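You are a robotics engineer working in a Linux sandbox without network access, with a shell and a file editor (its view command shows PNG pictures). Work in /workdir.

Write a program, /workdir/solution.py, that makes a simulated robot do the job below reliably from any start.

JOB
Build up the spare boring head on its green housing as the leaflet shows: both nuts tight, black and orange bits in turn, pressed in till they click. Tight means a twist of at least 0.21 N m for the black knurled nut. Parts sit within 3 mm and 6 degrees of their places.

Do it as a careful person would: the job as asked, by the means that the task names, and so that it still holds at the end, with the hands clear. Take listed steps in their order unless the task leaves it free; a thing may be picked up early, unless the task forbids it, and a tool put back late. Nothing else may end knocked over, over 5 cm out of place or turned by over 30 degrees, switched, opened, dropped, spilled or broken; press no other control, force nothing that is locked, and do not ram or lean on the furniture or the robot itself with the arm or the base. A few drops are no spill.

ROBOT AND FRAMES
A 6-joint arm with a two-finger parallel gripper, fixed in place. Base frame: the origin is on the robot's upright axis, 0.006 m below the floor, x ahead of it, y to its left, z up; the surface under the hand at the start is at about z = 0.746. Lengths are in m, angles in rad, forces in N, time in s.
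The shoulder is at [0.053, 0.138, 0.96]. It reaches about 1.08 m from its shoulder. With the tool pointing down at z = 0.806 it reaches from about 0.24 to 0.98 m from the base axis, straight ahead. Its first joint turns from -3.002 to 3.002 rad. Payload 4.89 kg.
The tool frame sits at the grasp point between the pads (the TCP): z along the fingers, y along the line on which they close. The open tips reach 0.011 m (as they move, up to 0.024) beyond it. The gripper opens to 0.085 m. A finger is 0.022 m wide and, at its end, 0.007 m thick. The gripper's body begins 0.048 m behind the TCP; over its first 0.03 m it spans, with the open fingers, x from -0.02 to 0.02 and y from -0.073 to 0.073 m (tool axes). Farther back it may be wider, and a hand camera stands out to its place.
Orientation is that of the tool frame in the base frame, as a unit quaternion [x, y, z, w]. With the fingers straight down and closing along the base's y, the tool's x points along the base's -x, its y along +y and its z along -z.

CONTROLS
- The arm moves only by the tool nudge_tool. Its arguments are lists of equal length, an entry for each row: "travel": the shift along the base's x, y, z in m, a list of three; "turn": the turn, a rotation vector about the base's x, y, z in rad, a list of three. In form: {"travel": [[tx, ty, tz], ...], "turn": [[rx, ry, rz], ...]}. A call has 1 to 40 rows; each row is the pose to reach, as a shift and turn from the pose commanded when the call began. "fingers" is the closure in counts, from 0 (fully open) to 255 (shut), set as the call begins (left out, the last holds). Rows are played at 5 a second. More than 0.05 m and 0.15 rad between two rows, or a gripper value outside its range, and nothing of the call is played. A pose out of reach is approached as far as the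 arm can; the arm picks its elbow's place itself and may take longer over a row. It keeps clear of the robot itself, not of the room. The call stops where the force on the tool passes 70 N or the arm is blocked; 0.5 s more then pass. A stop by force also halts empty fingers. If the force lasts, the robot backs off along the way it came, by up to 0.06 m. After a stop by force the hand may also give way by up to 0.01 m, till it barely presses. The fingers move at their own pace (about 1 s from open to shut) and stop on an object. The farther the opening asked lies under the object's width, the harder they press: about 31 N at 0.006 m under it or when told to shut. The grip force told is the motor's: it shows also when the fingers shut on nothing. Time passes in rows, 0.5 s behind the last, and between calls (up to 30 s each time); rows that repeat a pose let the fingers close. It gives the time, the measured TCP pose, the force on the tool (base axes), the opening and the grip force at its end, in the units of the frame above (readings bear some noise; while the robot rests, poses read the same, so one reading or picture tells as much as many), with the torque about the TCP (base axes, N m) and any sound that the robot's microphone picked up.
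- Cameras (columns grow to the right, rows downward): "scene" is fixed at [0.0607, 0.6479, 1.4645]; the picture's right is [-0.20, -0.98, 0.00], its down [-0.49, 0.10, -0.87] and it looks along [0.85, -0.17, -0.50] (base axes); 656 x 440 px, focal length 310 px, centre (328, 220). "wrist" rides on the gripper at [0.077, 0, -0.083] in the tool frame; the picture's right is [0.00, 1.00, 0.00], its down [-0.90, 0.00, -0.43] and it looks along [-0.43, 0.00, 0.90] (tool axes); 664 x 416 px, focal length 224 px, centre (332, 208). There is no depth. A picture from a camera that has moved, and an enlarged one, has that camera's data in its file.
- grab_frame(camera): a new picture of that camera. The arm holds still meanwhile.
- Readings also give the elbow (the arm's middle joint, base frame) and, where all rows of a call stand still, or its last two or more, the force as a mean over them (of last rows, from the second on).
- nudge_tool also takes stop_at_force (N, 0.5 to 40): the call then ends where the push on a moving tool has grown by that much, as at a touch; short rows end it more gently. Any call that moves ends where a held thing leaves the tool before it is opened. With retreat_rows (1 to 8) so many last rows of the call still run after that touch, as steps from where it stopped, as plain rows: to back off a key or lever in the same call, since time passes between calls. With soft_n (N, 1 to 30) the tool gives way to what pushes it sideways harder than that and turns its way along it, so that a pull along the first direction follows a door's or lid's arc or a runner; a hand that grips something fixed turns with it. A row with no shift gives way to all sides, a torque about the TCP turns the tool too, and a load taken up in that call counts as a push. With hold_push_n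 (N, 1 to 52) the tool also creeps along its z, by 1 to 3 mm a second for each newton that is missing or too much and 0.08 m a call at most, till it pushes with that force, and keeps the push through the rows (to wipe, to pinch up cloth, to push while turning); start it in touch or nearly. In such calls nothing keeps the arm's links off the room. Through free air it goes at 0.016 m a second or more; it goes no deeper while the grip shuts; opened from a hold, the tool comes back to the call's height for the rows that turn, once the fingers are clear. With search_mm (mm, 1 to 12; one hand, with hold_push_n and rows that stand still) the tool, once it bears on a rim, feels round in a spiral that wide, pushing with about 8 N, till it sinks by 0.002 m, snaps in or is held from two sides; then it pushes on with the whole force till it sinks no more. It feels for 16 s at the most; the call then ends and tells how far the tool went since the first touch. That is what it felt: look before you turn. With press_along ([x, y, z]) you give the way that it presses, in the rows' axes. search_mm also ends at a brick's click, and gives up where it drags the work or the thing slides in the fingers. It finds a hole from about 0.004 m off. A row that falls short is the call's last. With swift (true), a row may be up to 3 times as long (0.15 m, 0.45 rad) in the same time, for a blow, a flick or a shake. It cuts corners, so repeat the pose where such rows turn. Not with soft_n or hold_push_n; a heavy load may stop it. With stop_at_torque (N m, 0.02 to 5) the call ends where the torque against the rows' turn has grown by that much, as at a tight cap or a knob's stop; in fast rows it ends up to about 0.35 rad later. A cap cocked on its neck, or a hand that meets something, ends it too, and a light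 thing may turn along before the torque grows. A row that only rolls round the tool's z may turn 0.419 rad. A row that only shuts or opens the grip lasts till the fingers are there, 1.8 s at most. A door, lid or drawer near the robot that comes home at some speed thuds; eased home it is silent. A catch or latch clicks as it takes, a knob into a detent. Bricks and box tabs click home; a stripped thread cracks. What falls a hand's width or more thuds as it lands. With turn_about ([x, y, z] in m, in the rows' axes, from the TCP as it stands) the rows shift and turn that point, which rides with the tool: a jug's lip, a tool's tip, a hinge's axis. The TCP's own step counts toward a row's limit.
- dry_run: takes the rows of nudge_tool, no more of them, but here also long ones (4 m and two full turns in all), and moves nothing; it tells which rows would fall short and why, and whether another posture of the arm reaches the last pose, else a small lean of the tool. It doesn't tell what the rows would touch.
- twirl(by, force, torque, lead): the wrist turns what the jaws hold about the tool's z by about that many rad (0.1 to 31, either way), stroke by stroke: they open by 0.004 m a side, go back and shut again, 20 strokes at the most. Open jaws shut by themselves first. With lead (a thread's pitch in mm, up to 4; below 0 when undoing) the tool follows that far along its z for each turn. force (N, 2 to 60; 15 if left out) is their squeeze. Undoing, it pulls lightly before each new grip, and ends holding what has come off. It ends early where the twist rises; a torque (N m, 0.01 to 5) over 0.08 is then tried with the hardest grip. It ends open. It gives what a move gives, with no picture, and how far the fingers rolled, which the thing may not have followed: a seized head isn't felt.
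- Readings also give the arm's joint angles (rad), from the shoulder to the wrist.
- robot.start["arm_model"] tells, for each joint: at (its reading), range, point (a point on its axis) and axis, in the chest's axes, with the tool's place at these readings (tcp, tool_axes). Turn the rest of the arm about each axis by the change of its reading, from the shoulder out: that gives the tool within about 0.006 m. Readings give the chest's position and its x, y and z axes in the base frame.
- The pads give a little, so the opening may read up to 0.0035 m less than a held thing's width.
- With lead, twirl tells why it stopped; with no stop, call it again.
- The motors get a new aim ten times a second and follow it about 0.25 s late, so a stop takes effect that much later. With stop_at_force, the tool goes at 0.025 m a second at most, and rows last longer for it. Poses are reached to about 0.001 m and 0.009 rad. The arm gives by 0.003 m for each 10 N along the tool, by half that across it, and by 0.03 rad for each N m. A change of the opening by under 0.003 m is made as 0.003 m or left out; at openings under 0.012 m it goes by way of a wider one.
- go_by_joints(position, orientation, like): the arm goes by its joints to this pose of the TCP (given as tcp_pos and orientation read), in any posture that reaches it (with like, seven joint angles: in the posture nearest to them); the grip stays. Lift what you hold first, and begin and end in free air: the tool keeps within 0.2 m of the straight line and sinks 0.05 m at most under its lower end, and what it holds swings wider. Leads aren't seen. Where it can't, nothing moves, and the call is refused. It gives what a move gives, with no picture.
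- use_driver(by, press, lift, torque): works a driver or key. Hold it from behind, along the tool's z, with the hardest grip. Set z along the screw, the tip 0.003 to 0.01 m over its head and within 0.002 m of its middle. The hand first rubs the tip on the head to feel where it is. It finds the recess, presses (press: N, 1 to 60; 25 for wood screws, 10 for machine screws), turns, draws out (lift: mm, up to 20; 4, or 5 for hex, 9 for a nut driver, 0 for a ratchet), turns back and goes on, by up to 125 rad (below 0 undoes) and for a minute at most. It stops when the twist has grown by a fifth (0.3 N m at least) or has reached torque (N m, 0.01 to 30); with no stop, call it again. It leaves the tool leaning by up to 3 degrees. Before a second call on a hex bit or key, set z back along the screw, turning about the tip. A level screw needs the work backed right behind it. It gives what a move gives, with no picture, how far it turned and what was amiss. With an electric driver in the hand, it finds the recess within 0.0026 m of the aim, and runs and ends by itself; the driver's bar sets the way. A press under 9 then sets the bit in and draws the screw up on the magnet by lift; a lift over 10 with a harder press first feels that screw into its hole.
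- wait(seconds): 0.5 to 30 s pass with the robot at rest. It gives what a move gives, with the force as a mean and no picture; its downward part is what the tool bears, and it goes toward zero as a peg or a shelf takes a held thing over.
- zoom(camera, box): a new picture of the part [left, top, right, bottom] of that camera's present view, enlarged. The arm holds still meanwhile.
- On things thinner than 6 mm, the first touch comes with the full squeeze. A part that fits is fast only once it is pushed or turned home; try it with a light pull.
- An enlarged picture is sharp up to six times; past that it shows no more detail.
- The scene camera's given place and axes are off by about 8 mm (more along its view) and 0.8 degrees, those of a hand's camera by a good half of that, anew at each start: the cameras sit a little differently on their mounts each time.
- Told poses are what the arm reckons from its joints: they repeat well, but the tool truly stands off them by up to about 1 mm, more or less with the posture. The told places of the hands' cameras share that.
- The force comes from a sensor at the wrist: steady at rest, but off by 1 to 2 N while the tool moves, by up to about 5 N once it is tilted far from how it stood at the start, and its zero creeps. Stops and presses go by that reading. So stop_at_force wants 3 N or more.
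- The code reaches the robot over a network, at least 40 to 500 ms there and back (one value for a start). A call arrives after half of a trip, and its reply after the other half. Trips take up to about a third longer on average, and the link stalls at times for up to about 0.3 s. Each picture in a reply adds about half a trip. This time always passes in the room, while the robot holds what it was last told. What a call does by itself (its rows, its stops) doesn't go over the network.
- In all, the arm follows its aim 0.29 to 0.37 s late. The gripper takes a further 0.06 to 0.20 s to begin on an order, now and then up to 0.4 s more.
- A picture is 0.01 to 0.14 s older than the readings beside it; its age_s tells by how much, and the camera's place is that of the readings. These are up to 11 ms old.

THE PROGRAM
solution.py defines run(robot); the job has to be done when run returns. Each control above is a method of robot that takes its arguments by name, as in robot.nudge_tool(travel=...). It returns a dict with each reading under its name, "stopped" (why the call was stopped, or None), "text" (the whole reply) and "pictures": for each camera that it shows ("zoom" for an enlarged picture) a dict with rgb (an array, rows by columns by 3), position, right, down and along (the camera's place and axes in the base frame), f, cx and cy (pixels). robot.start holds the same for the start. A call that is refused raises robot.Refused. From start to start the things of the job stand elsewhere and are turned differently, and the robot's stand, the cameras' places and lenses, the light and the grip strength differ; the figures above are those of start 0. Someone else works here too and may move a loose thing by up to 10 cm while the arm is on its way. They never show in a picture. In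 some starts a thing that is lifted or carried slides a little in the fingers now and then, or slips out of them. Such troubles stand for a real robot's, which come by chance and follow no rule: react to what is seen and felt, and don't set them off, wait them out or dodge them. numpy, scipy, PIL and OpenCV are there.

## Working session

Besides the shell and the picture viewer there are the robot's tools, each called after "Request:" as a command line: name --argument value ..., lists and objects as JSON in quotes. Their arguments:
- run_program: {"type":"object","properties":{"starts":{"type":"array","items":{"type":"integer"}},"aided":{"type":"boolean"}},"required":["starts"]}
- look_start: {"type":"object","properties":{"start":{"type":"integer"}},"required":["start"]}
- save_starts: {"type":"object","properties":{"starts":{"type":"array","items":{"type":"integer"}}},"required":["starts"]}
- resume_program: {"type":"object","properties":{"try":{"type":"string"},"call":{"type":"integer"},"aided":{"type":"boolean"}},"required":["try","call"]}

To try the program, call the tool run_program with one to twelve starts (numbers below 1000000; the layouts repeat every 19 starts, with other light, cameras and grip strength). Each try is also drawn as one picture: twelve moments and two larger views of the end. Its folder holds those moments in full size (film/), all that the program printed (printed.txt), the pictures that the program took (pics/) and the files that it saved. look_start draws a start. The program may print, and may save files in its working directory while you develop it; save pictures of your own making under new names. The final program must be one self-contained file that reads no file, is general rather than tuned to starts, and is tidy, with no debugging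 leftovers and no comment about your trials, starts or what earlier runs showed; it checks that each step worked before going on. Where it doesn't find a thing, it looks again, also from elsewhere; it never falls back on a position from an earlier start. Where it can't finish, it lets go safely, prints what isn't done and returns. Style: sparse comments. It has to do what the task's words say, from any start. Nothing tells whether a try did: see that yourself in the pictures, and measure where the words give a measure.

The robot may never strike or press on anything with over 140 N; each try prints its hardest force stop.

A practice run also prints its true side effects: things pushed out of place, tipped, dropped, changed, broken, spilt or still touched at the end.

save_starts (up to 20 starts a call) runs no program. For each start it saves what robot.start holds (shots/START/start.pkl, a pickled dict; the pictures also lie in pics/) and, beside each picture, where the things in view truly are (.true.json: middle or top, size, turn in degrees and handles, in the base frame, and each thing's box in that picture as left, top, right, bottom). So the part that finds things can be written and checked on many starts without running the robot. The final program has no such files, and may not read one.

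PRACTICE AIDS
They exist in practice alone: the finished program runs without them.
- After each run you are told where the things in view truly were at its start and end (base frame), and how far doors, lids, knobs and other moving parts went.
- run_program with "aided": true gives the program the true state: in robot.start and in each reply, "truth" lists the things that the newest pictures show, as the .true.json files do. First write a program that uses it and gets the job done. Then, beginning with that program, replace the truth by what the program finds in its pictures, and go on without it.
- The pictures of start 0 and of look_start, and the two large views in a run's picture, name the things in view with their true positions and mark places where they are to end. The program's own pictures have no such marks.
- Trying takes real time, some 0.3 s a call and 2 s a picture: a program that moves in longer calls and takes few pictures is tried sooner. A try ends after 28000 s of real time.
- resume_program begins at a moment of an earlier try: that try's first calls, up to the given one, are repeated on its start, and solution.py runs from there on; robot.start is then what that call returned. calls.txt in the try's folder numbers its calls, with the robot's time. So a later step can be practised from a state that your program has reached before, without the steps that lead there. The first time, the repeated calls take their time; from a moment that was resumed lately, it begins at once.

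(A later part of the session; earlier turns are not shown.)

```bash
cd /workdir && cat dev/base0.py dev/vis0.py dev/ba0.py dev/exp1.py truth.py mont.py
```

```text
import numpy as np, pickle, time
from scipy.spatial.transform import Rotation as Rot
DOWN=np.diag([-1.,1.,-1.])
def Rz(a): return Rot.from_rotvec([0,0,a]).as_matrix()
def Rv(v): return Rot.from_rotvec(v).as_matrix()
class Arm:
    def __init__(s,robot):
        s.r=robot; s.last=robot.start; s.sync(); s.log=[]
    def sync(s):
        s.p=np.array(s.last['tcp_pos']); s.R=Rot.from_quat(s.last['orientation']).as_matrix()
    def go(s,p,R=None,step=0.04,hold=0,**kw):
        R=s.R if R is None else R
        d=np.array(p)-s.p; w=Rot.from_matrix(R@s.R.T).as_rotvec()
        n=int(max(1,np.ceil(np.linalg.norm(d)/step),np.ceil(np.linalg.norm(w)/0.14)))
        f=list(np.arange(1,n+1)/n)+[1]*hold
        s.last=s.r.nudge_tool(travel=[(d*k).tolist() for k in f],turn=[(w*k).tolist() for k in f],**kw)
        s.p=np.array(p,float); s.R=R
        if s.last['stopped']: print('STOP',s.last['stopped']); s.sync()
        for k in s.last:
            if k.startswith('out of reach'): print('SHORT',s.last[k]); s.sync()
        return s.last
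    def show(s,tag=''):
        l=s.last
        print(tag,'t',l['time'],'p',l['tcp_pos'],'err',np.round((np.array(l['tcp_pos'])-s.p)*1000,1),'rerr',np.round(Rot.from_matrix(Rot.from_quat(l['orientation']).as_matrix()@s.R.T).as_rotvec(),4),'F',l['ft_force'],'T',l['ft_torque'],'w',l['width'],l['grasp_force'],l['stopped'])
    def pic(s,tag,box=None,cam='wrist'):
        r=s.r.grab_frame(camera=cam) if box is None else s.r.zoom(camera=cam,box=box)
        pc=list(r['pictures'].values())[0]
        s.log.append(dict(tag=tag,pic=pc,read={k:v for k,v in s.last.items() if k!='pictures'},r={k:v for k,v in r.items() if k!='pictures'},cmd=(s.p,s.R)))
        return pc
    def zoom_at(s,tag,X,z):
        Rt=s.R; c=s.p+Rt@[0.0775,0.0013,-0.0843]
        q=np.array([[0,1,0],[-.903,0,-.43],[-.43,0,.903]])@Rt.T@(np.array(X)-c)
        u,v=332+224.3*q[0]/q[2],208+224.3*q[1]/q[2]
        w,h=332/z,208/z
        u=np.clip(u,w,664-w);v=np.clip(v,h,416-h)
        return s.pic(tag,[int(u-w),int(v-h),int(u+w),int(v+h)])
    def save(s): pickle.dump(s.log,open('log.pkl','wb'))
import numpy as np, cv2, pickle
from scipy.spatial.transform import Rotation as Rot
from scipy.optimize import least_squares
from scipy import ndimage as ndi
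Z=np.array([0,0,1.])
class View:
    def __init__(s,pic,corr=np.zeros(8)):
        s.pic=pic; s.rgb=pic['rgb']; s.set(corr)
    def set(s,corr):
        pic=s.pic
        A=np.array([pic['right'],pic['down'],pic['along']]).T
        U,_,Vt=np.linalg.svd(A); A=U@Vt
        s.c=np.array(pic['position'])+A@corr[:3]; s.A=A@Rot.from_rotvec(corr[3:6]).as_matrix()
        s.f=pic['f']*(1+corr[6]); s.pp=np.array([pic['cx'],pic['cy']])-0.5; s.k=corr[7] if len(corr)>7 else 0
        return s
    def px(s,X):
        q=(np.asarray(X)-s.c)@s.A
        n=q[...,:2]/q[...,2:]
        n=n*(1+s.k*(n**2).sum(-1,keepdims=True))
        return n*s.f+s.pp
    def ray(s,uv):
        n=(np.asarray(uv,float)-s.pp)/s.f
        n=n/(1+s.k*(n**2).sum(-1,keepdims=True))
        return np.concatenate([n,np.ones(n.shape[:-1]+(1,))],-1)@s.A.T
    def hit(s,uv,z):
        d=s.ray(uv); return s.c+d*((z-s.c[2])/d[...,2:])
    def sample(s,X,img=None):
        uv=s.px(X).astype(np.float32)
        img=s.rgb.astype(np.float32) if img is None else img
        return cv2.remap(img,uv[...,0],uv[...,1],cv2.INTER_LINEAR,borderValue=(np.nan,)*3)
    def ortho(s,O,u,v,w,h,res):
        a=np.arange(-w/2,w/2+1e-9,res); b=np.arange(h/2,-h/2-1e-9,-res)
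        return np.nan_to_num(s.sample(O+a[None,:,None]*u+b[:,None,None]*v))
def circle(V,C,r,span,sign=1,n=48):
    C=np.array(C,float); g=V.rgb.astype(np.float32).mean(2)
    th=np.arange(n)*2*np.pi/n; D=np.stack([np.cos(th),np.sin(th),0*th],1)
    for sp in(span,span*.6,span*.35):
        t=np.linspace(-sp,sp,41)
        P=V.sample(C+D[:,None]*(r+t)[None,:,None],g)
        if np.isnan(P).any(): return None
        G=sign*ndi.gaussian_filter1d(P,2,axis=1,order=1)
        k=np.clip(G.argmax(1),1,39); i=np.arange(n)
        off=.5*(G[i,k-1]-G[i,k+1])/np.minimum(G[i,k-1]-2*G[i,k]+G[i,k+1],-1e-6)
        e=t[k]+np.clip(off,-1,1)*(t[1]-t[0])
        A=np.c_[D[:,:2],np.ones(n)]; w=np.ones(n)
        for _ in range(8):
            x=np.linalg.lstsq(A*w[:,None],e*w,rcond=None)[0]; res=e-A@x
            sg=max(1.5*np.median(abs(res)),3e-5); w=1/(1+(res/sg/2)**2)
        C[:2]+=x[:2]; r+=x[2]
    return C,r,sg
import sys; sys.path.insert(0,'dev')
from vis0 import *
L=pickle.load(open('runs/004_start0/log.pkl','rb'))[:-1]
Vs=[View(l['pic']) for l in L]
print([(l['pic']['f'],l['pic']['cx'],l['pic']['cy']) for l in L[:6]])
y=np.radians(-92.3); c=np.array([.543,.33,.772])
def feats(g):
    c=g[:3];y=g[3];u=np.array([np.cos(y),np.sin(y),0]);
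    h=g[4:7];y2=g[7];u2=np.array([np.cos(y2),np.sin(y2),0])
    return np.array([c+u*k*.032 for k in range(-2,3)]+[c-u*g[9],c+u*g[9]]+[h+u2*k*.032 for k in range(-2,3)])
g=np.array([*c,y,*(c+.13*np.array([-np.sin(y),np.cos(y),0])+[0,0,.010]),y,.032,.112])
rad=[.0128]*5+[.0048]*2+[.0057]*5
corr=np.zeros(8)
for it in range(4):
    obs=[]
    for i,V in enumerate(Vs):
        V.set(corr)
        for j,X in enumerate(feats(g)):
            o=circle(V,X,rad[j],[.004,.003,.002,.0015][it])
            if o and o[2]<2e-4 and abs(o[1]-rad[j])<.001: obs.append((i,j,V.px(o[0]),o[1],o[2]))
    def res(x):
        F=feats(x[8:])
        for V in Vs: V.set(x[:8])
        return np.concatenate([(Vs[i].hit(p,F[j,2])-F[j])[:2]*1000 for i,j,p,_,_ in obs])
    s=least_squares(res,np.r_[corr,g],loss='soft_l1',f_scale=.2,x_scale=.001)
    corr,g=s.x[:8],s.x[8:]
    print(len(obs),np.round(corr*1000,2),np.round(g,5),np.std(s.fun))
    print([round(np.mean([o[3] for o in obs if o[1]==j])*1000,2) for j in range(12)])
r=s.fun.reshape(-1,2)
for i in range(len(Vs)):
    m=[k for k,o in enumerate(obs) if o[0]==i]
    if m: print(i,len(m),r[m].mean(0).round(2),r[m].std(0).round(2))
y=g[3];u=np.array([np.cos(y),np.sin(y),0]);v=np.cross(Z,u)
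print((g[4:7]-g[:3])@np.array([u,v,Z]).T, np.degrees(g[[3,7]]))
np.savez('dev/ba0.npz',corr=corr,g=g)
CORR=np.array([-1.08,1.49,14.55,-2.49,-1.69,5.21,-.86,.53])/1000
y=np.radians(-92.54); u=np.array([np.cos(y),np.sin(y),0]); v=np.cross(Z,u); zt=.7455
H=np.array([0.6734,0.32486,zt])
def tip(w): return .024-(.05715-np.sqrt(.05715**2-(w/2-.005)**2))*.93
def cnt(w): return int(round(np.clip((0.0852-w)/0.0852*255,0,255)))
def RR(a): return Rz(y+np.pi/2+a)@DOWN
def extra(r): 
    print('    ',{k:x for k,x in r.items() if k not in ('text','pictures','truth','time','tcp_pos','orientation','ft_force','ft_torque','width','grasp_force','joint angles','elbow','chest position','chest axes','stopped',"joints allow a turn about the tool's z of")})
def over(a,X,R,z,**kw):
    if a.p[2]<z-.005: a.go(np.r_[a.p[:2],z])
    a.go(np.r_[X[:2],z],R,**kw)
def settle(a,p):
    a.go(p,hold=2)
    e=np.array(a.last['tcp_pos'])-p
    a.go(p-e,hold=2); e2=np.array(a.last['tcp_pos'])-p; print('settle',(e*1000).round(1),(e2*1000).round(1))
def find(a,X,R,r,sign):
    over(a,X-R@[.03,0,0],R,zt+.17,fingers=0); a.go(np.r_[a.p[:2],zt+.13],hold=2)
    o=circle(View(a.zoom_at('find',X,4),CORR),X,r,.002,sign); print('found',(o[0]-X)*1000,o[1:]); return o[0]
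def pick(a,X,R,w,ztip,tag):
    a.go(np.r_[X[:2],zt+.13],R,fingers=cnt(w+.012),hold=3)
    a.go(np.r_[X[:2],zt+ztip+tip(w)],step=.02,hold=1); a.show('at '+tag)
    a.go(a.p,fingers=255,hold=3); a.show('grip'); a.zoom_at('grip '+tag,a.p-.015*Z,3)
    a.go(np.r_[a.p[:2],zt+.17],step=.02,hold=2); a.show('lift'); extra(a.last); a.zoom_at('lift '+tag,a.p-.015*Z,3)
def place(a,X,R,w,ztip,above,tag,F=10):
    over(a,X,R,zt+.17)
    p=np.r_[X[:2],zt+ztip+tip(w)]
    settle(a,p+above*Z); a.zoom_at('over '+tag,a.p-.015*Z,3)
    a.go(a.p-(above+.006)*Z,step=.005,stop_at_force=F); a.show('down'); extra(a.last); print('   height over seat',(a.last['tcp_pos'][2]-p[2])*1000)
    return p
def release(a,w,tag):
    a.go(a.p,fingers=cnt(w+.012),hold=2); a.show('open'); extra(a.last); a.sync()
    a.go(np.r_[a.p[:2],zt+.19]); a.sync(); a.zoom_at('done '+tag,np.r_[a.p[:2],zt+.07],3)
def run(robot):
    a=Arm(robot); T=robot.start['truth']
    try:
        R=RR(0)
        for w in (.085,.052,.03,.016,0):
            over(a,[.55,.64],R,zt+.12,fingers=cnt(w),hold=5); a.go([.55,.64,zt+.03]); a.go([.55,.64,zt+.005],step=.001,stop_at_force=4); a.show('touch')
            print('tip',w,a.last['tcp_pos'][2]-zt,tip(w))
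        R=RR(-np.pi/2)
        for k,X in enumerate([[.627,.448],[.777,.353],[.684,.579]]):
            X=find(a,np.r_[X,zt+.07],R,.0055,1)
            pick(a,X,R if k else RR(0),.016,.045,'sp'); place(a,H+(2-k)*.032*u,R,.016,.067,.02,'sp'); release(a,.016,'sp')
        pick(a,[.5436,.3306],R,.052,.0172,'cover'); place(a,H,R,.052,.0552,.042,'cover'); release(a,.052,'cover')
        for k,X in enumerate([[.583,.717],[.781,.472]]):
            X=find(a,np.r_[X,zt+.017],R,.0137,1)
            pick(a,X,R,.028,.005,'nut'); p=place(a,H+(1-2*k)*.112*u,R,.028,.069,.014,'nut',5)
            for i in range(4):
                a.last=robot.twirl(by=20,lead=1.5,torque=0.3); a.sync(); a.show('twirl'); extra(a.last); print('   height',(a.p[2]-p[2])*1000,[t for t in a.last['truth'] if 'nut' in t['name']]); a.zoom_at('twirl',a.p-.015*Z,3)
                if a.last['stopped'] or a.p[2]<p[2]+.001: break
            release(a,.028,'nut')
        for k,X in enumerate([[.478,.298],[.65,.027],[.769,.179]]):
            X=find(a,np.r_[X,zt+.018],R,.0083,1)
            pick(a,X,R,.03,.010,'bush'); p=place(a,H+(2-k)*.032*u,R,.03,.066,.04,'bush'); 
            a.go(a.p-.008*Z,step=.002,stop_at_force=15); a.show('press'); extra(a.last); print('   height',(a.last['tcp_pos'][2]-p[2])*1000)
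            release(a,.03,'bush')
        for k,X in enumerate([[.549,.12],[.693,.114],[.597,.118]]):
            X=H+.21*u+(-.02+[-2,1,-1][k]*.048)*v
            over(a,X,RR(0),zt+.19)
            pick(a,X,RR(0),.016,.026,'bit'); a.go(a.p+.03*Z); p=place(a,H+(2-k)*.032*u,R,.016,.095,.022,'bit',6) if 0 else None
            over(a,H+(2-k)*.032*u,R,zt+.21); p=np.r_[a.p[:2],zt+.095+tip(.016)]
            settle(a,p+.022*Z); a.zoom_at('over bit',a.p-.015*Z,3)
            a.go(a.p-.025*Z,step=.005,stop_at_force=5); a.show('down'); extra(a.last); print('   height',(a.last['tcp_pos'][2]-p[2])*1000)
            for i in range(12):
                a.go(a.p-.0015*Z,hold=2); a.show('press'); extra(a.last); print('   height',(a.last['tcp_pos'][2]-p[2])*1000)
                if 'click' in a.last['text'] or a.last['ft_force'][2]>48: break
            release(a,.016,'bit')
    finally: a.save()
import json, numpy as np, pickle
def things(i):
    T={}
    for c in('scene','wrist'):
        for t in json.load(open(f'/workdir/shots/{i}/pics/000_{c}.true.json'))['things']:
            T[(t['name'],tuple(t['centre']))]=t
    return list(T.values())
import sys
from PIL import Image, ImageDraw
def mont(files,out,cols=2,scale=1.0):
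    ims=[Image.open(f).convert('RGB') for f in files]
    w=int(max(i.size[0] for i in ims)*scale);h=int(max(i.size[1] for i in ims)*scale)
    rows=(len(ims)+cols-1)//cols
    W=Image.new('RGB',(w*cols,h*rows))
    for k,(i,f) in enumerate(zip(ims,files)):
        i=i.resize((int(i.size[0]*scale),int(i.size[1]*scale)),Image.LANCZOS)
        ImageDraw.Draw(i).text((3,3),'/'.join(f.split('/')[-3:]),fill=(255,255,0))
        W.paste(i,((k%cols)*w,(k//cols)*h))
    W.save(out)
if __name__=='__main__':
    mont(sys.argv[4:],sys.argv[1],int(sys.argv[2]),float(sys.argv[3]))
```

View /workdir/start0/pics/000_scene.png

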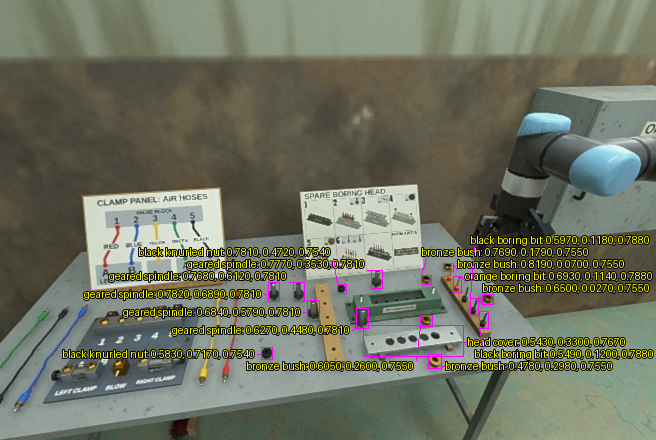

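View /workdir/start0/pics/000_wrist.png

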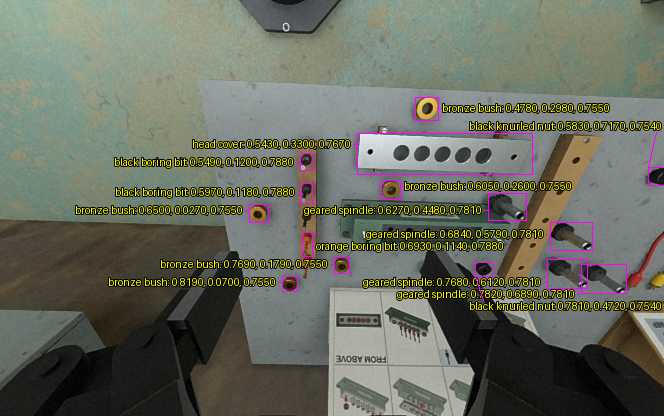

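```bash
cd /workdir && ls runs/007_start0 runs/007_start0/pics runs/004_start0/pics runs/006_start0/pics | head -150; cat runs/007_start0/printed.txt | cut -c1-260 | head -150
```

```text
runs/004_start0/pics:
000_scene.json
000_scene.png
000_wrist.json
000_wrist.png
002_wrist.json
002_wrist.png
004_wrist.json
004_wrist.png
005_zoom.json
005_zoom.png
006_zoom.json
006_zoom.png
009_wrist.json
009_wrist.png
010_zoom.json
010_zoom.png
011_zoom.json
011_zoom.png
013_wrist.json
013_wrist.png
014_zoom.json
014_zoom.png
015_zoom.json
015_zoom.png
018_wrist.json
018_wrist.png
019_zoom.json
019_zoom.png
020_zoom.json
020_zoom.png
022_wrist.json
022_wrist.png
023_zoom.json
023_zoom.png
024_zoom.json
024_zoom.png
027_wrist.json
027_wrist.png
028_zoom.json
028_zoom.png
029_zoom.json
029_zoom.png
031_wrist.json
031_wrist.png
032_zoom.json
032_zoom.png
033_zoom.json
033_zoom.png
036_wrist.json
036_wrist.png
037_zoom.json
037_zoom.png
038_zoom.json
038_zoom.png
040_wrist.json
040_wrist.png
041_zoom.json
041_zoom.png
042_zoom.json
042_zoom.png
045_wrist.json
045_wrist.png
046_zoom.json
046_zoom.png
047_zoom.json
047_zoom.png
048_zoom.json
048_zoom.png

runs/006_start0/pics:
000_scene.json
000_scene.png
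000_wrist.json
000_wrist.png
005_wrist.json
005_wrist.png
006_zoom.json
006_zoom.png
007_zoom.json
007_zoom.png
008_zoom.json
008_zoom.png
009_zoom.json
009_zoom.png
010_zoom.json
010_zoom.png
017_wrist.json
017_wrist.png
018_zoom.json
018_zoom.png
019_zoom.json
019_zoom.png
020_zoom.json
020_zoom.png
021_zoom.json
021_zoom.png
026_wrist.json
026_wrist.png
027_zoom.json
027_zoom.png
030_wrist.json
030_wrist.png
031_zoom.json
031_zoom.png
035_wrist.json
035_wrist.png
036_zoom.json
036_zoom.png
040_wrist.json
040_wrist.png
041_zoom.json
041_zoom.png
044_wrist.json
044_wrist.png
045_zoom.json
045_zoom.png
049_wrist.json
049_wrist.png
050_zoom.json
050_zoom.png
053_wrist.json
053_wrist.png
054_zoom.json
054_zoom.png
058_wrist.json
058_wrist.png
059_zoom.json
059_zoom.png
062_wrist.json
062_wrist.png
064_wrist.json
064_wrist.png
067_wrist.json
067_wrist.png
071_wrist.json
071_wrist.png
072_zoom.json
072_zoom.png
074_wrist.json
074_wrist.png
075_zoom.json
075_zoom.png
078_wrist.json
078_wrist.png
079_zoom.json
079_zoom.png
081_wrist.json
081_wrist.png
082_zoom.json
STOP stopped in row 24: the force on the tool changed by as much as was asked; the commanded pose now lies on the row's line, as far along as the tool got
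touch t 10.9 p [0.5499, 0.6399, 0.7567] err [0. 0. 0.] rerr [0. 0. 0.] F [0.2, -0.1, 0.6] T [0.02, 0.05, 0.01] w 0.0852 0.3 stopped in row 24: the force on the tool changed by as much as was asked; the commanded pose now lies on the row's line, as far along as
tip 0.085 0.011199999999999988 0.010957902374748725
STOP stopped in row 13: the force on the tool changed by as much as was asked; the commanded pose now lies on the row's line, as far along as the tool got
touch t 19.0 p [0.5499, 0.6399, 0.7666] err [0. 0. 0.] rerr [0. 0. 0.] F [0.2, -0.1, 0.5] T [-0.01, 0.02, 0.01] w 0.0525 0.1 stopped in row 13: the force on the tool changed by as much as was asked; the commanded pose now lies on the row's line, as far along a
tip 0.052 0.021099999999999897 0.020281749733847516
STOP stopped in row 10: the force on the tool changed by as much as was asked; the commanded pose now lies on the row's line, as far along as the tool got
touch t 26.1 p [0.5496, 0.6405, 0.7696] err [0. 0. 0.] rerr [0. 0. 0.] F [0.1, 0.6, 0.9] T [-0.07, 0.03, 0.0] w 0.0303 0.0 stopped in row 10: the force on the tool changed by as much as was asked; the commanded pose now lies on the row's line, as far along as 
tip 0.03 0.0240999999999999 0.023180026562448473
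STOP stopped in row 7: the force on the tool changed by as much as was asked; the commanded pose now lies on the row's line, as far along as the tool got
touch t 32.6 p [0.5504, 0.6394, 0.7703] err [0. 0. 0.] rerr [0. 0. 0.] F [-0.1, 0.9, 1.8] T [-0.11, 0.0, 0.02] w 0.0165 0.1 stopped in row 7: the force on the tool changed by as much as was asked; the commanded pose now lies on the row's line, as far along as 
tip 0.016 0.024799999999999933 0.023926721137624337
STOP stopped in row 10: the force on the tool changed by as much as was asked; the commanded pose now lies on the row's line, as far along as the tool got
touch t 39.5 p [0.55, 0.6399, 0.7699] err [0. 0. 0.] rerr [0. 0. 0.] F [0.6, 0.6, 0.7] T [-0.08, 0.08, 0.0] w 0.0 23.0 stopped in row 10: the force on the tool changed by as much as was asked; the commanded pose now lies on the row's line, as far along as the 
tip 0 0.024399999999999977 0.02379619718352947
found [ 0.9191888  -0.01547626  0.        ] (np.float64(0.005941451572925018), 3e-05)
at sp t 51.1 p [0.6279, 0.4491, 0.8147] err [-0.   1.1  0.3] rerr [-0.002   0.002  -0.0037] F [0.0, 0.9, 0.6] T [-0.12, 0.0, 0.01] w 0.0285 0.0 None
grip t 53.0 p [0.628, 0.4491, 0.8148] err [0.1 1.1 0.4] rerr [-0.002   0.002  -0.0037] F [-0.2, 0.7, 0.7] T [-0.11, -0.03, 0.01] w 0.0159 30.7 None
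lift t 55.4 p [0.6277, 0.4486, 0.9153] err [-0.2  0.6 -0.2] rerr [-0.002   0.002  -0.0037] F [0.3, 1.0, -1.3] T [-0.13, 0.05, -0.01] w 0.0159 30.7 None
     {'mean force': [0.32, 0.73, -1.4]}
settle [ 0.2  0.9 -0. ] [-0.3 -0.  -0.2]
STOP stopped in row 6: the force on the tool changed by as much as was asked; the commanded pose now lies on the row's line, as far along as the tool got
down t 63.7 p [0.6708, 0.2608, 0.8347] err [0. 0. 0.] rerr [0. 0. 0.] F [-0.1, 0.8, 0.8] T [-0.1, -0.04, 0.01] w 0.0159 30.7 stopped in row 6: the force on the tool changed by as much as was asked; the commanded pose now lies on the row's line, as far along as
     {'stopped in row 6': "the force on the tool changed by as much as was asked; the commanded pose now lies on the row's line, as far along as the tool got"}
   height over seat -1.7267211376242875
open t 65.4 p [0.6708, 0.2609, 0.8347] err [0.  0.1 0. ] rerr [0. 0. 0.] F [0.0, 0.9, 0.1] T [-0.11, -0.01, 0.01] w 0.0279 0.0 None
     {'mean force': [-0.01, 0.91, 0.19]}
found [0.8046737  0.03052154 0.        ] (np.float64(0.005961983480296741), np.float64(3.442530761365876e-05))
at sp t 73.1 p [0.7786, 0.353, 0.8143] err [ 0.8 -0.  -0.1] rerr [0.0014 0.0014 0.0005] F [0.4, 1.1, 0.5] T [-0.14, 0.05, 0.0] w 0.0276 0.2 None
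grip t 75.4 p [0.7785, 0.353, 0.8144] err [ 0.7 -0.  -0. ] rerr [0.0015 0.0042 0.0005] F [0.1, 0.9, 0.5] T [-0.1, 0.07, 0.0] w 0.0147 30.6 None
lift t 77.8 p [0.7783, 0.3531, 0.9147] err [ 0.5  0.1 -0.8] rerr [0.0014 0.0014 0.0005] F [-0.1, 1.5, -1.3] T [-0.2, -0.01, -0.02] w 0.0147 30.9 None
     {'mean force': [-0.01, 1.38, -1.07]}
settle [ 0.5 -0.3 -0.5] [-0.5  0.   0.3]
down t 84.2 p [0.672, 0.2931, 0.834] err [ 0.5 -0.1  3. ] rerr [ 0.0014 -0.0014  0.0005] F [-1.5, 0.5, 7.1] T [-0.13, 0.08, 0.0] w 0.0147 30.6 None
     {}
   height over seat -2.4267211376243214
open t 86.5 p [0.6721, 0.2931, 0.834] err [ 0.6 -0.1  3. ] rerr [0.0014 0.0014 0.0005] F [0.4, 0.9, 0.6] T [-0.11, 0.07, 0.01] w 0.0285 0.1 None
     {'mean force': [0.62, 0.83, 0.65]}
found [0.57958146 0.00141316 0.        ] (np.float64(0.005945024190720549), 3e-05)
at sp t 96.5 p [0.6848, 0.5793, 0.8141] err [ 0.2  0.3 -0.3] rerr [ 0.0071  0.0013 -0.0009] F [-0.1, 1.2, 0.6] T [-0.17, 0.0, 0.01] w 0.0285 0.0 None
grip t 98.4 p [0.6848, 0.5793, 0.8151] err [0.2 0.3 0.7] rerr [ 0.007  -0.0016 -0.0009] F [0.2, 1.2, 0.5] T [-0.16, -0.03, 0.01] w 0.0159 31.0 None
lift t 100.8 p [0.685, 0.5793, 0.9156] err [0.4 0.3 0.1] rerr [ 0.0071  0.0013 -0.0009] F [0.3, 0.6, -1.0] T [-0.07, 0.04, -0.02] w 0.0159 30.6 None
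     {'mean force': [0.01, 0.68, -0.73]}
settle [ 0.4  0.2 -0. ] [0.4 0.2 0.1]
STOP stopped in row 6: the force on the tool changed by as much as was asked; the commanded pose now lies on the row's line, as far along as the tool got
down t 108.1 p [0.6734, 0.325, 0.835] err [0. 0. 0.] rerr [0. 0. 0.] F [0.2, 1.4, 0.9] T [-0.15, 0.0, 0.01] w 0.0159 30.3 stopped in row 6: the force on the tool changed by as much as was asked; the commanded pose now lies on the row's line, as far along as th
     {'stopped in row 6': "the force on the tool changed by as much as was asked; the commanded pose now lies on the row's line, as far along as the tool got"}
   height over seat -1.4267211376243205
open t 109.8 p [0.6734, 0.325, 0.835] err [0. 0. 0.] rerr [0. 0. 0.] F [0.1, 1.1, 0.9] T [-0.15, 0.02, 0.0] w 0.0285 0.1 None
     {'mean force': [0.21, 1.24, 0.93]}
at cover t 115.1 p [0.544, 0.3305, 0.7826] err [ 0.4 -0.1 -0.4] rerr [-0.0042  0.0015  0.0019] F [0.1, 1.2, 0.6] T [-0.16, 0.01, 0.01] w 0.0645 0.1 None
grip t 117.0 p [0.5438, 0.3305, 0.7827] err [ 0.2 -0.1 -0.3] rerr [-0.0014  0.0014  0.0019] F [-0.5, 0.3, 1.1] T [0.18, 0.04, 0.07] w 0.0519 30.4 None
lift t 119.7 p [0.5436, 0.3302, 0.9149] err [ 0.  -0.4 -0.6] rerr [-0.0042  0.0015  0.0019] F [-0.2, 1.3, -3.0] T [-0.17, -0.02, 0.0] w 0.0519 30.7 None
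     {'mean force': [-0.21, 1.28, -2.6]}
settle [ 0.7 -0.3 -0.8] [-0.3 -0.1  0.3]
down t 126.8 p [0.6731, 0.3252, 0.8188] err [0.4 0.1 3. ] rerr [-0.0042  0.0015  0.0019] F [-0.3, 0.2, 4.7] T [-0.08, 0.04, 0.08] w 0.0519 30.7 None
     {}
   height over seat -2.18174973384766
open t 128.9 p [0.6729, 0.3252, 0.8188] err [0.2 0.1 3. ] rerr [-0.0042  0.0015  0.0019] F [0.1, 1.1, 0.9] T [-0.15, 0.01, 0.0] w 0.0645 0.1 None
     {'mean force': [0.12, 0.94, 0.26]}
found [0.22552646 0.48276901 0.        ] (np.float64(0.013680999249008978), np.float64(0.00014596804803218913))
at nut t 140.0 p [0.5827, 0.7173, 0.7735] err [-0.5 -0.2 -0.3] rerr [ 0.0028 -0.0001 -0.0009] F [0.4, 1.0, 0.4] T [-0.15, 0.08, 0.02] w 0.0399 0.0 None
grip t 142.1 p [0.5828, 0.7174, 0.7736] err [-0.4 -0.1 -0.2] rerr [ 0.0028 -0.0001 -0.0009] F [0.4, 1.0, 0.1] T [-0.14, 0.06, 0.01] w 0.0279 30.6 None
lift t 144.9 p [0.5831, 0.7174, 0.9153] err [-0.1 -0.1 -0.2] rerr [ 0.0028 -0.0001 -0.0009] F [-0.2, 1.4, 0.1] T [-0.19, -0.02, 0.0] w 0.0279 30.6 None
     {'mean force': [-0.17, 1.38, 0.2]}
settle [ 0.1 -0.2  0.1] [ 0.1 -0.2  0.2]
STOP stopped in row 4: the force on the tool changed by as much as was asked; the commanded pose now lies on the row's line, as far along as the tool got
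down t 152.7 p [0.669, 0.2138, 0.8434] err [0. 0. 0.] rerr [0. 0. 0.] F [0.5, 0.8, 0.6] T [-0.08, 0.04, 0.0] w 0.0279 30.6 stopped in row 4: the force on the tool changed by as much as was asked; the commanded pose now lies on the row's line, as far along as t
     {'stopped in row 4': "the force on the tool changed by as much as was asked; the commanded pose now lies on the row's line, as far along as the tool got"}
   height over seat 5.563192735628664
twirl t 214.8 p [0.6684, 0.2135, 0.8413] err [0. 0. 0.] rerr [0. 0. 0.] F [-0.1, 1.2, 1.0] T [-0.17, 0.0, -0.01] w 0.042 0.0 None
     {'mean force': [-0.23, 1.45, 1.07], 'fingers rolled': 16.581, 'strokes': 6}
   height 3.463192735628673 [{'name': 'black knurled nut', 'centre': [0.669, 0.213, 0.821], 'size': [0.028, 0.028, 0.017], 'yaw': -77.0, 'tilt': 0, 'foot_top_z': [0.812, 0.829]}, {'name': 'black knurled nut', 'centre': [0.781, 0.472, 0.754], 'size': [0.028, 0.
twirl t 278.5 p [0.669, 0.2141, 0.8393] err [0. 0. 0.] rerr [0. 0. 0.] F [0.0, 1.7, 1.2] T [-0.25, 0.0, 0.0] w 0.0417 0.1 None
     {'mean force': [0.15, 1.58, 1.16], 'fingers rolled': 15.708, 'strokes': 6}
   height 1.4631927356286711 [{'name': 'black knurled nut', 'centre': [0.669, 0.213, 0.817], 'size': [0.028, 0.028, 0.017], 'yaw': 108.0, 'tilt': 0, 'foot_top_z': [0.809, 0.826]}, {'name': 'black knurled nut', 'centre': [0.781, 0.472, 0.754], 'size': [0.028, 0
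twirl t 315.0 p [0.6687, 0.2139, 0.8388] err [0. 0. 0.] rerr [0. 0. 0.] F [-0.4, 1.8, 0.9] T [-0.26, -0.06, 0.0] w 0.0417 0.1 the twist at the wrist rose to the torque asked for
     {'mean force': [-0.29, 1.77, 1.05], 'fingers rolled': 5.341, 'strokes': 4}
   height 0.9631927356286152 [{'name': 'black knurled nut', 'centre': [0.669, 0.213, 0.816], 'size': [0.028, 0.028, 0.017], 'yaw': 144.0, 'tilt': 0, 'foot_top_z': [0.808, 0.825]}, {'name': 'black knurled nut', 'centre': [0.781, 0.472, 0.754], 'size': [0.028, 0
open t 316.4 p [0.6687, 0.2139, 0.8388] err [0. 0. 0.] rerr [0. 0. 0.] F [-0.3, 1.6, 1.0] T [-0.25, -0.05, 0.0] w 0.0417 0.1 None
     {'mean force': [-0.24, 1.77, 1.05]}
found [ 0.78896418 -0.04277214  0.        ] (np.float64(0.013691190495721255), np.float64(0.00018987828996969727))
at nut t 325.2 p [0.7822, 0.4721, 0.7739] err [0.4 0.1 0.1] rerr [0.0015 0.0042 0.0005] F [-0.3, 1.8, 1.5] T [-0.28, -0.05, 0.01] w 0.0399 0.1 None
grip t 327.1 p [0.7823, 0.4722, 0.774] err [0.5 0.2 0.2] rerr [0.0043 0.0042 0.0005] F [-0.1, 1.8, 1.7] T [-0.25, -0.04, 0.02] w 0.0273 30.8 None
lift t 329.9 p [0.7819, 0.4724, 0.9154] err [ 0.1  0.4 -0.1] rerr [0.0015 0.0042 0.0005] F [0.2, 1.9, 0.1] T [-0.29, 0.01, 0.0] w 0.0273 30.7 None
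     {'mean force': [-0.05, 1.71, 0.21]}
settle [ 0.6 -0.2  0.3] [-0.1 -0.1 -0.4]
STOP stopped in row 4: the force on the tool changed by as much as was asked; the commanded pose now lies on the row's line, as far along as the tool got
down t 335.7 p [0.6781, 0.4365, 0.8477] err [0. 0. 0.] rerr [0. 0. 0.] F [0.1, 1.7, 1.0] T [-0.29, -0.01, 0.01] w 0.0273 31.0 stopped in row 4: the force on the tool changed by as much as was asked; the commanded pose now lies on the row's line, as far along a
     {'stopped in row 4': "the force on the tool changed by as much as was asked; the commanded pose now lies on the row's line, as far along as the tool got"}
   height over seat 9.863192735628633
twirl t 398.1 p [0.6775, 0.4383, 0.8461] err [0. 0. 0.] rerr [0. 0. 0.] F [0.2, 1.8, 0.5] T [-0.26, 0.02, -0.01] w 0.0417 0.1 None
     {'mean force': [0.56, 1.75, 0.67], 'fingers rolled': 16.232, 'strokes': 6}
   height 8.26319273562859 [{'name': 'black knurled nut', 'centre': [0.669, 0.213, 0.816], 'size': [0.028, 0.028, 0.017], 'yaw': 144.0, 'tilt': 0, 'foot_top_z': [0.808, 0.825]}, {'name': 'black knurled nut', 'centre': [0.677, 0.437, 0.821], 'size': [0.028, 0.0
twirl t 460.4 p [0.6771, 0.4374, 0.8444] err [0. 0. 0.] rerr [0. 0. 0.] F [0.6, 1.4, 1.0] T [-0.2, 0.08, 0.02] w 0.0411 0.0 None
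     {'mean force': [0.63, 1.5, 1.08], 'fingers rolled': 15.708, 'strokes': 6}
   height 6.563192735628665 [{'name': 'black knurled nut', 'centre': [0.669, 0.213, 0.816], 'size': [0.028, 0.028, 0.017], 'yaw': 144.0, 'tilt': 0, 'foot_top_z': [0.808, 0.825]}, {'name': 'black knurled nut', 'centre': [0.677, 0.437, 0.818], 'size': [0.028, 0.
twirl t 506.5 p [0.6764, 0.4374, 0.8435] err [0. 0. 0.] rerr [0. 0. 0.] F [-0.3, 2.4, 1.0] T [-0.35, -0.04, 0.0] w 0.0411 0.1 the twist at the wrist rose to the torque asked for
     {'mean force': [-0.1, 2.48, 1.08], 'fingers rolled': 6.318, 'strokes': 5}
   height 5.663192735628653 [{'name': 'black knurled nut', 'centre': [0.669, 0.213, 0.816], 'size': [0.028, 0.028, 0.017], 'yaw': 144.0, 'tilt': 0, 'foot_top_z': [0.808, 0.825]}, {'name': 'black knurled nut', 'centre': [0.677, 0.437, 0.816], 'size': [0.028, 0.
open t 507.9 p [0.6764, 0.4374, 0.8435] err [0. 0. 0.] rerr [0. 0. 0.] F [-0.2, 2.4, 1.0] T [-0.35, -0.03, 0.0] w 0.0411 0.1 None
     {'mean force': [-0.14, 2.45, 1.05]}
found [ 0.77191591 -0.56942777  0.        ] (np.float64(0.00826666677010675), np.float64(3.2955974248158735e-05))
at bush t 518.4 p [0.4786, 0.2973, 0.7791] err [-0.2 -0.1  0.4] rerr [-0.0014  0.0014 -0.0037] F [0.4, 2.2, 1.1] T [-0.32, 0.03, 0.02] w 0.0423 0.0 None
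grip t 520.3 p [0.4786, 0.2973, 0.7791] err [-0.2 -0.1  0.4] rerr [-0.0028  0.0001 -0.0037] F [0.4, 2.3, 1.0] T [-0.33, 0.05, 0.02] w 0.03 31.3 None
lift t 522.9 p [0.4784, 0.2971, 0.9157] err [-0.4 -0.3  0.2] rerr [-0.0014  0.0014 -0.0037] F [0.3, 2.1, -0.4] T [-0.3, 0.02, -0.02] w 0.03 30.7 None
     {'mean force': [-0.13, 2.1, -0.1]}
settle [-0.6 -0.5  0.3] [0.9 0.2 0.3]
STOP stopped in row 10: the force on the tool changed by as much as was asked; the commanded pose now lies on the row's line, as far along as the tool got
down t 530.2 p [0.6707, 0.261, 0.8395] err [0. 0. 0.] rerr [0. 0. 0.] F [0.0, 2.6, 1.7] T [-0.39, 0.01, -0.01] w 0.03 30.6 stopped in row 10: the force on the tool changed by as much as was asked; the commanded pose now lies on the row's line, as far along as 
     {'stopped in row 10': "the force on the tool changed by as much as was asked; the commanded pose now lies on the row's line, as far along as the tool got"}
   height over seat 4.8199734375514725
STOP stopped in row 5: the force on the tool changed by as much as was asked; the commanded pose now lies on the row's line, as far along as the tool got
press t 532.0 p [0.6706, 0.2609, 0.8394] err [0. 0. 0.] rerr [0. 0. 0.] F [0.1, 2.6, 1.7] T [-0.37, -0.01, 0.0] w 0.03 30.8 stopped in row 5: the force on the tool changed by as much as was asked; the commanded pose now lies on the row's line, as far along as 
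     {'stopped in row 5': "the force on the tool changed by as much as was asked; the commanded pose now lies on the row's line, as far along as the tool got"}
   height 4.7199734375514835
open t 533.7 p [0.6706, 0.2609, 0.8394] err [0. 0. 0.] rerr [0. 0. 0.] F [-0.1, 2.7, 1.1] T [-0.39, -0.03, 0.0] w 0.042 0.0 None
     {'mean force': [-0.07, 2.65, 1.2]}
found [1.07008278 0.3254881  0.        ] (np.float64(0.008261961634829878), np.float64(4.017701435528494e-05))
at bush t 542.2 p [0.6513, 0.0277, 0.7784] err [ 0.2  0.4 -0.3] rerr [-0.0028  0.0001  0.0047] F [-0.3, 2.0, 0.9] T [-0.28, -0.05, 0.0] w 0.0423 0.1 None
grip t 544.3 p [0.6513, 0.0277, 0.7786] err [ 0.2  0.4 -0.1] rerr [-0.0028  0.0001  0.0047] F [-0.3, 2.1, 0.8] T [-0.29, -0.08, 0.0] w 0.0297 30.7 None
lift t 546.9 p [0.6508, 0.0278, 0.9154] err [-0.3  0.5 -0.1] rerr [-0.0028  0.0001  0.0047] F [0.0, 2.0, 0.0] T [-0.29, -0.02, -0.01] w 0.0297 31.0 None
     {'mean force': [-0.26, 2.1, 0.19]}
settle [-0.1  0.4 -0.5] [ 0.6 -0.7  0.5]
down t 556.4 p [0.6718, 0.2929, 0.8315] err [-0.3  0.4  2.3] rerr [0.     0.     0.0047] F [-1.6, 2.1, 7.9] T [-0.35, 0.08, 0.03] w 0.0297 31.0 None
     {}
   height over seat -3.1800265624485347
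STOP stopped in row 5: the force on the tool changed by as much as was asked; the commanded pose now lies on the row's line, as far along as the tool got
press t 558.3 p [0.6718, 0.2929, 0.8315] err [0. 0. 0.] rerr [0. 0. 0.] F [0.1, 2.5, 2.6] T [-0.33, 0.0, 0.01] w 0.0297 30.5 stopped in row 5: the force on the tool changed by as much as was asked; the commanded pose now lies on the row's line, as far along as
     {'stopped in row 5': "the force on the tool changed by as much as was asked; the commanded pose now lies on the row's line, as far along as the tool got"}
   height -3.1800265624485347
open t 560.0 p [0.6721, 0.293, 0.8306] err [ 0.3  0.1 -0.9] rerr [0. 0. 0.] F [0.1, 1.9, 1.1] T [-0.27, 0.0, 0.0] w 0.0417 0.1 None
     {'mean force': [0.18, 2.21, 1.47]}
found [ 0.96227179 -0.23074889  0.        ] (np.float64(0.008247638746737408), np.float64(3.446719398774908e-05))
at bush t 568.1 p [0.7708, 0.1779, 0.7781] err [ 0.8 -0.9 -0.6] rerr [ 0.0071  0.0013 -0.0037] F [-0.2, 2.3, 1.1] T [-0.33, -0.03, 0.0] w 0.0429 0.0 None
grip t 570.1 p [0.7708, 0.1779, 0.7782] err [ 0.8 -0.9 -0.5] rerr [ 0.0071  0.0013 -0.0037] F [-0.3, 2.2, 1.2] T [-0.31, -0.05, 0.0] w 0.0297 30.8 None
lift t 572.8 p [0.7703, 0.178, 0.9148] err [ 0.3 -0.8 -0.7] rerr [ 0.0071  0.0013 -0.0037] F [-0.5, 2.8, -0.9] T [-0.39, -0.09, -0.02] w 0.0297 30.3 None
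     {'mean force': [-0.37, 2.58, -0.35]}
settle [ 0.5 -0.4 -0.6] [ 0.5 -0.4 -0.5]
STOP stopped in row 10: the force on the tool changed by as much as was asked; the commanded pose now lies on the row's line, as far along as the tool got
down t 580.2 p [0.6733, 0.3243, 0.8387] err [0. 0. 0.] rerr [0. 0. 0.] F [-0.6, 1.1, 1.1] T [-0.29, -0.03, -0.01] w 0.0297 30.7 stopped in row 10: the force on the tool changed by as much as was asked; the commanded pose now lies on the row's line, as far alon
     {'stopped in row 10': "the force on the tool changed by as much as was asked; the commanded pose now lies on the row's line, as far along as the tool got"}
   height over seat 4.0199734375514495
STOP stopped in row 5: the force on the tool changed by as much as was asked; the commanded pose now lies on the row's line, as far along as the tool got
press t 582.0 p [0.6732, 0.3242, 0.8388] err [0. 0. 0.] rerr [0. 0. 0.] F [-0.5, 1.9, 0.2] T [-0.28, -0.08, -0.02] w 0.0297 30.9 stopped in row 5: the force on the tool changed by as much as was asked; the commanded pose now lies on the row's line, as far alon
     {'stopped in row 5': "the force on the tool changed by as much as was asked; the commanded pose now lies on the row's line, as far along as the tool got"}
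   height 4.1199734375514385
open t 583.7 p [0.6733, 0.3243, 0.8385] err [ 0.1  0.1 -0.3] rerr [0. 0. 0.] F [-0.2, 2.1, 0.3] T [-0.29, -0.04, -0.02] w 0.042 0.0 None
     {'mean force': [-0.2, 1.87, 0.61]}
at bit t 591.7 p [0.5486, 0.1207, 0.7948] err [ 0.4  0.5 -0.6] rerr [-0.002   0.      0.0003] F [-0.5, 2.5, 0.8] T [-0.37, -0.07, 0.0] w 0.0279 0.0 None
```

```bash
cd /workdir && ls runs/007_start0/pics/*zoom.png | wc -l; python3 mont.py a.png 6 0.5 $(ls runs/007_start0/pics/*zoom.png | head -42); python3 mont.py b.png 6 0.5 $(ls runs/007_start0/pics/*zoom.png | tail -n +43)
```

```text
62
```

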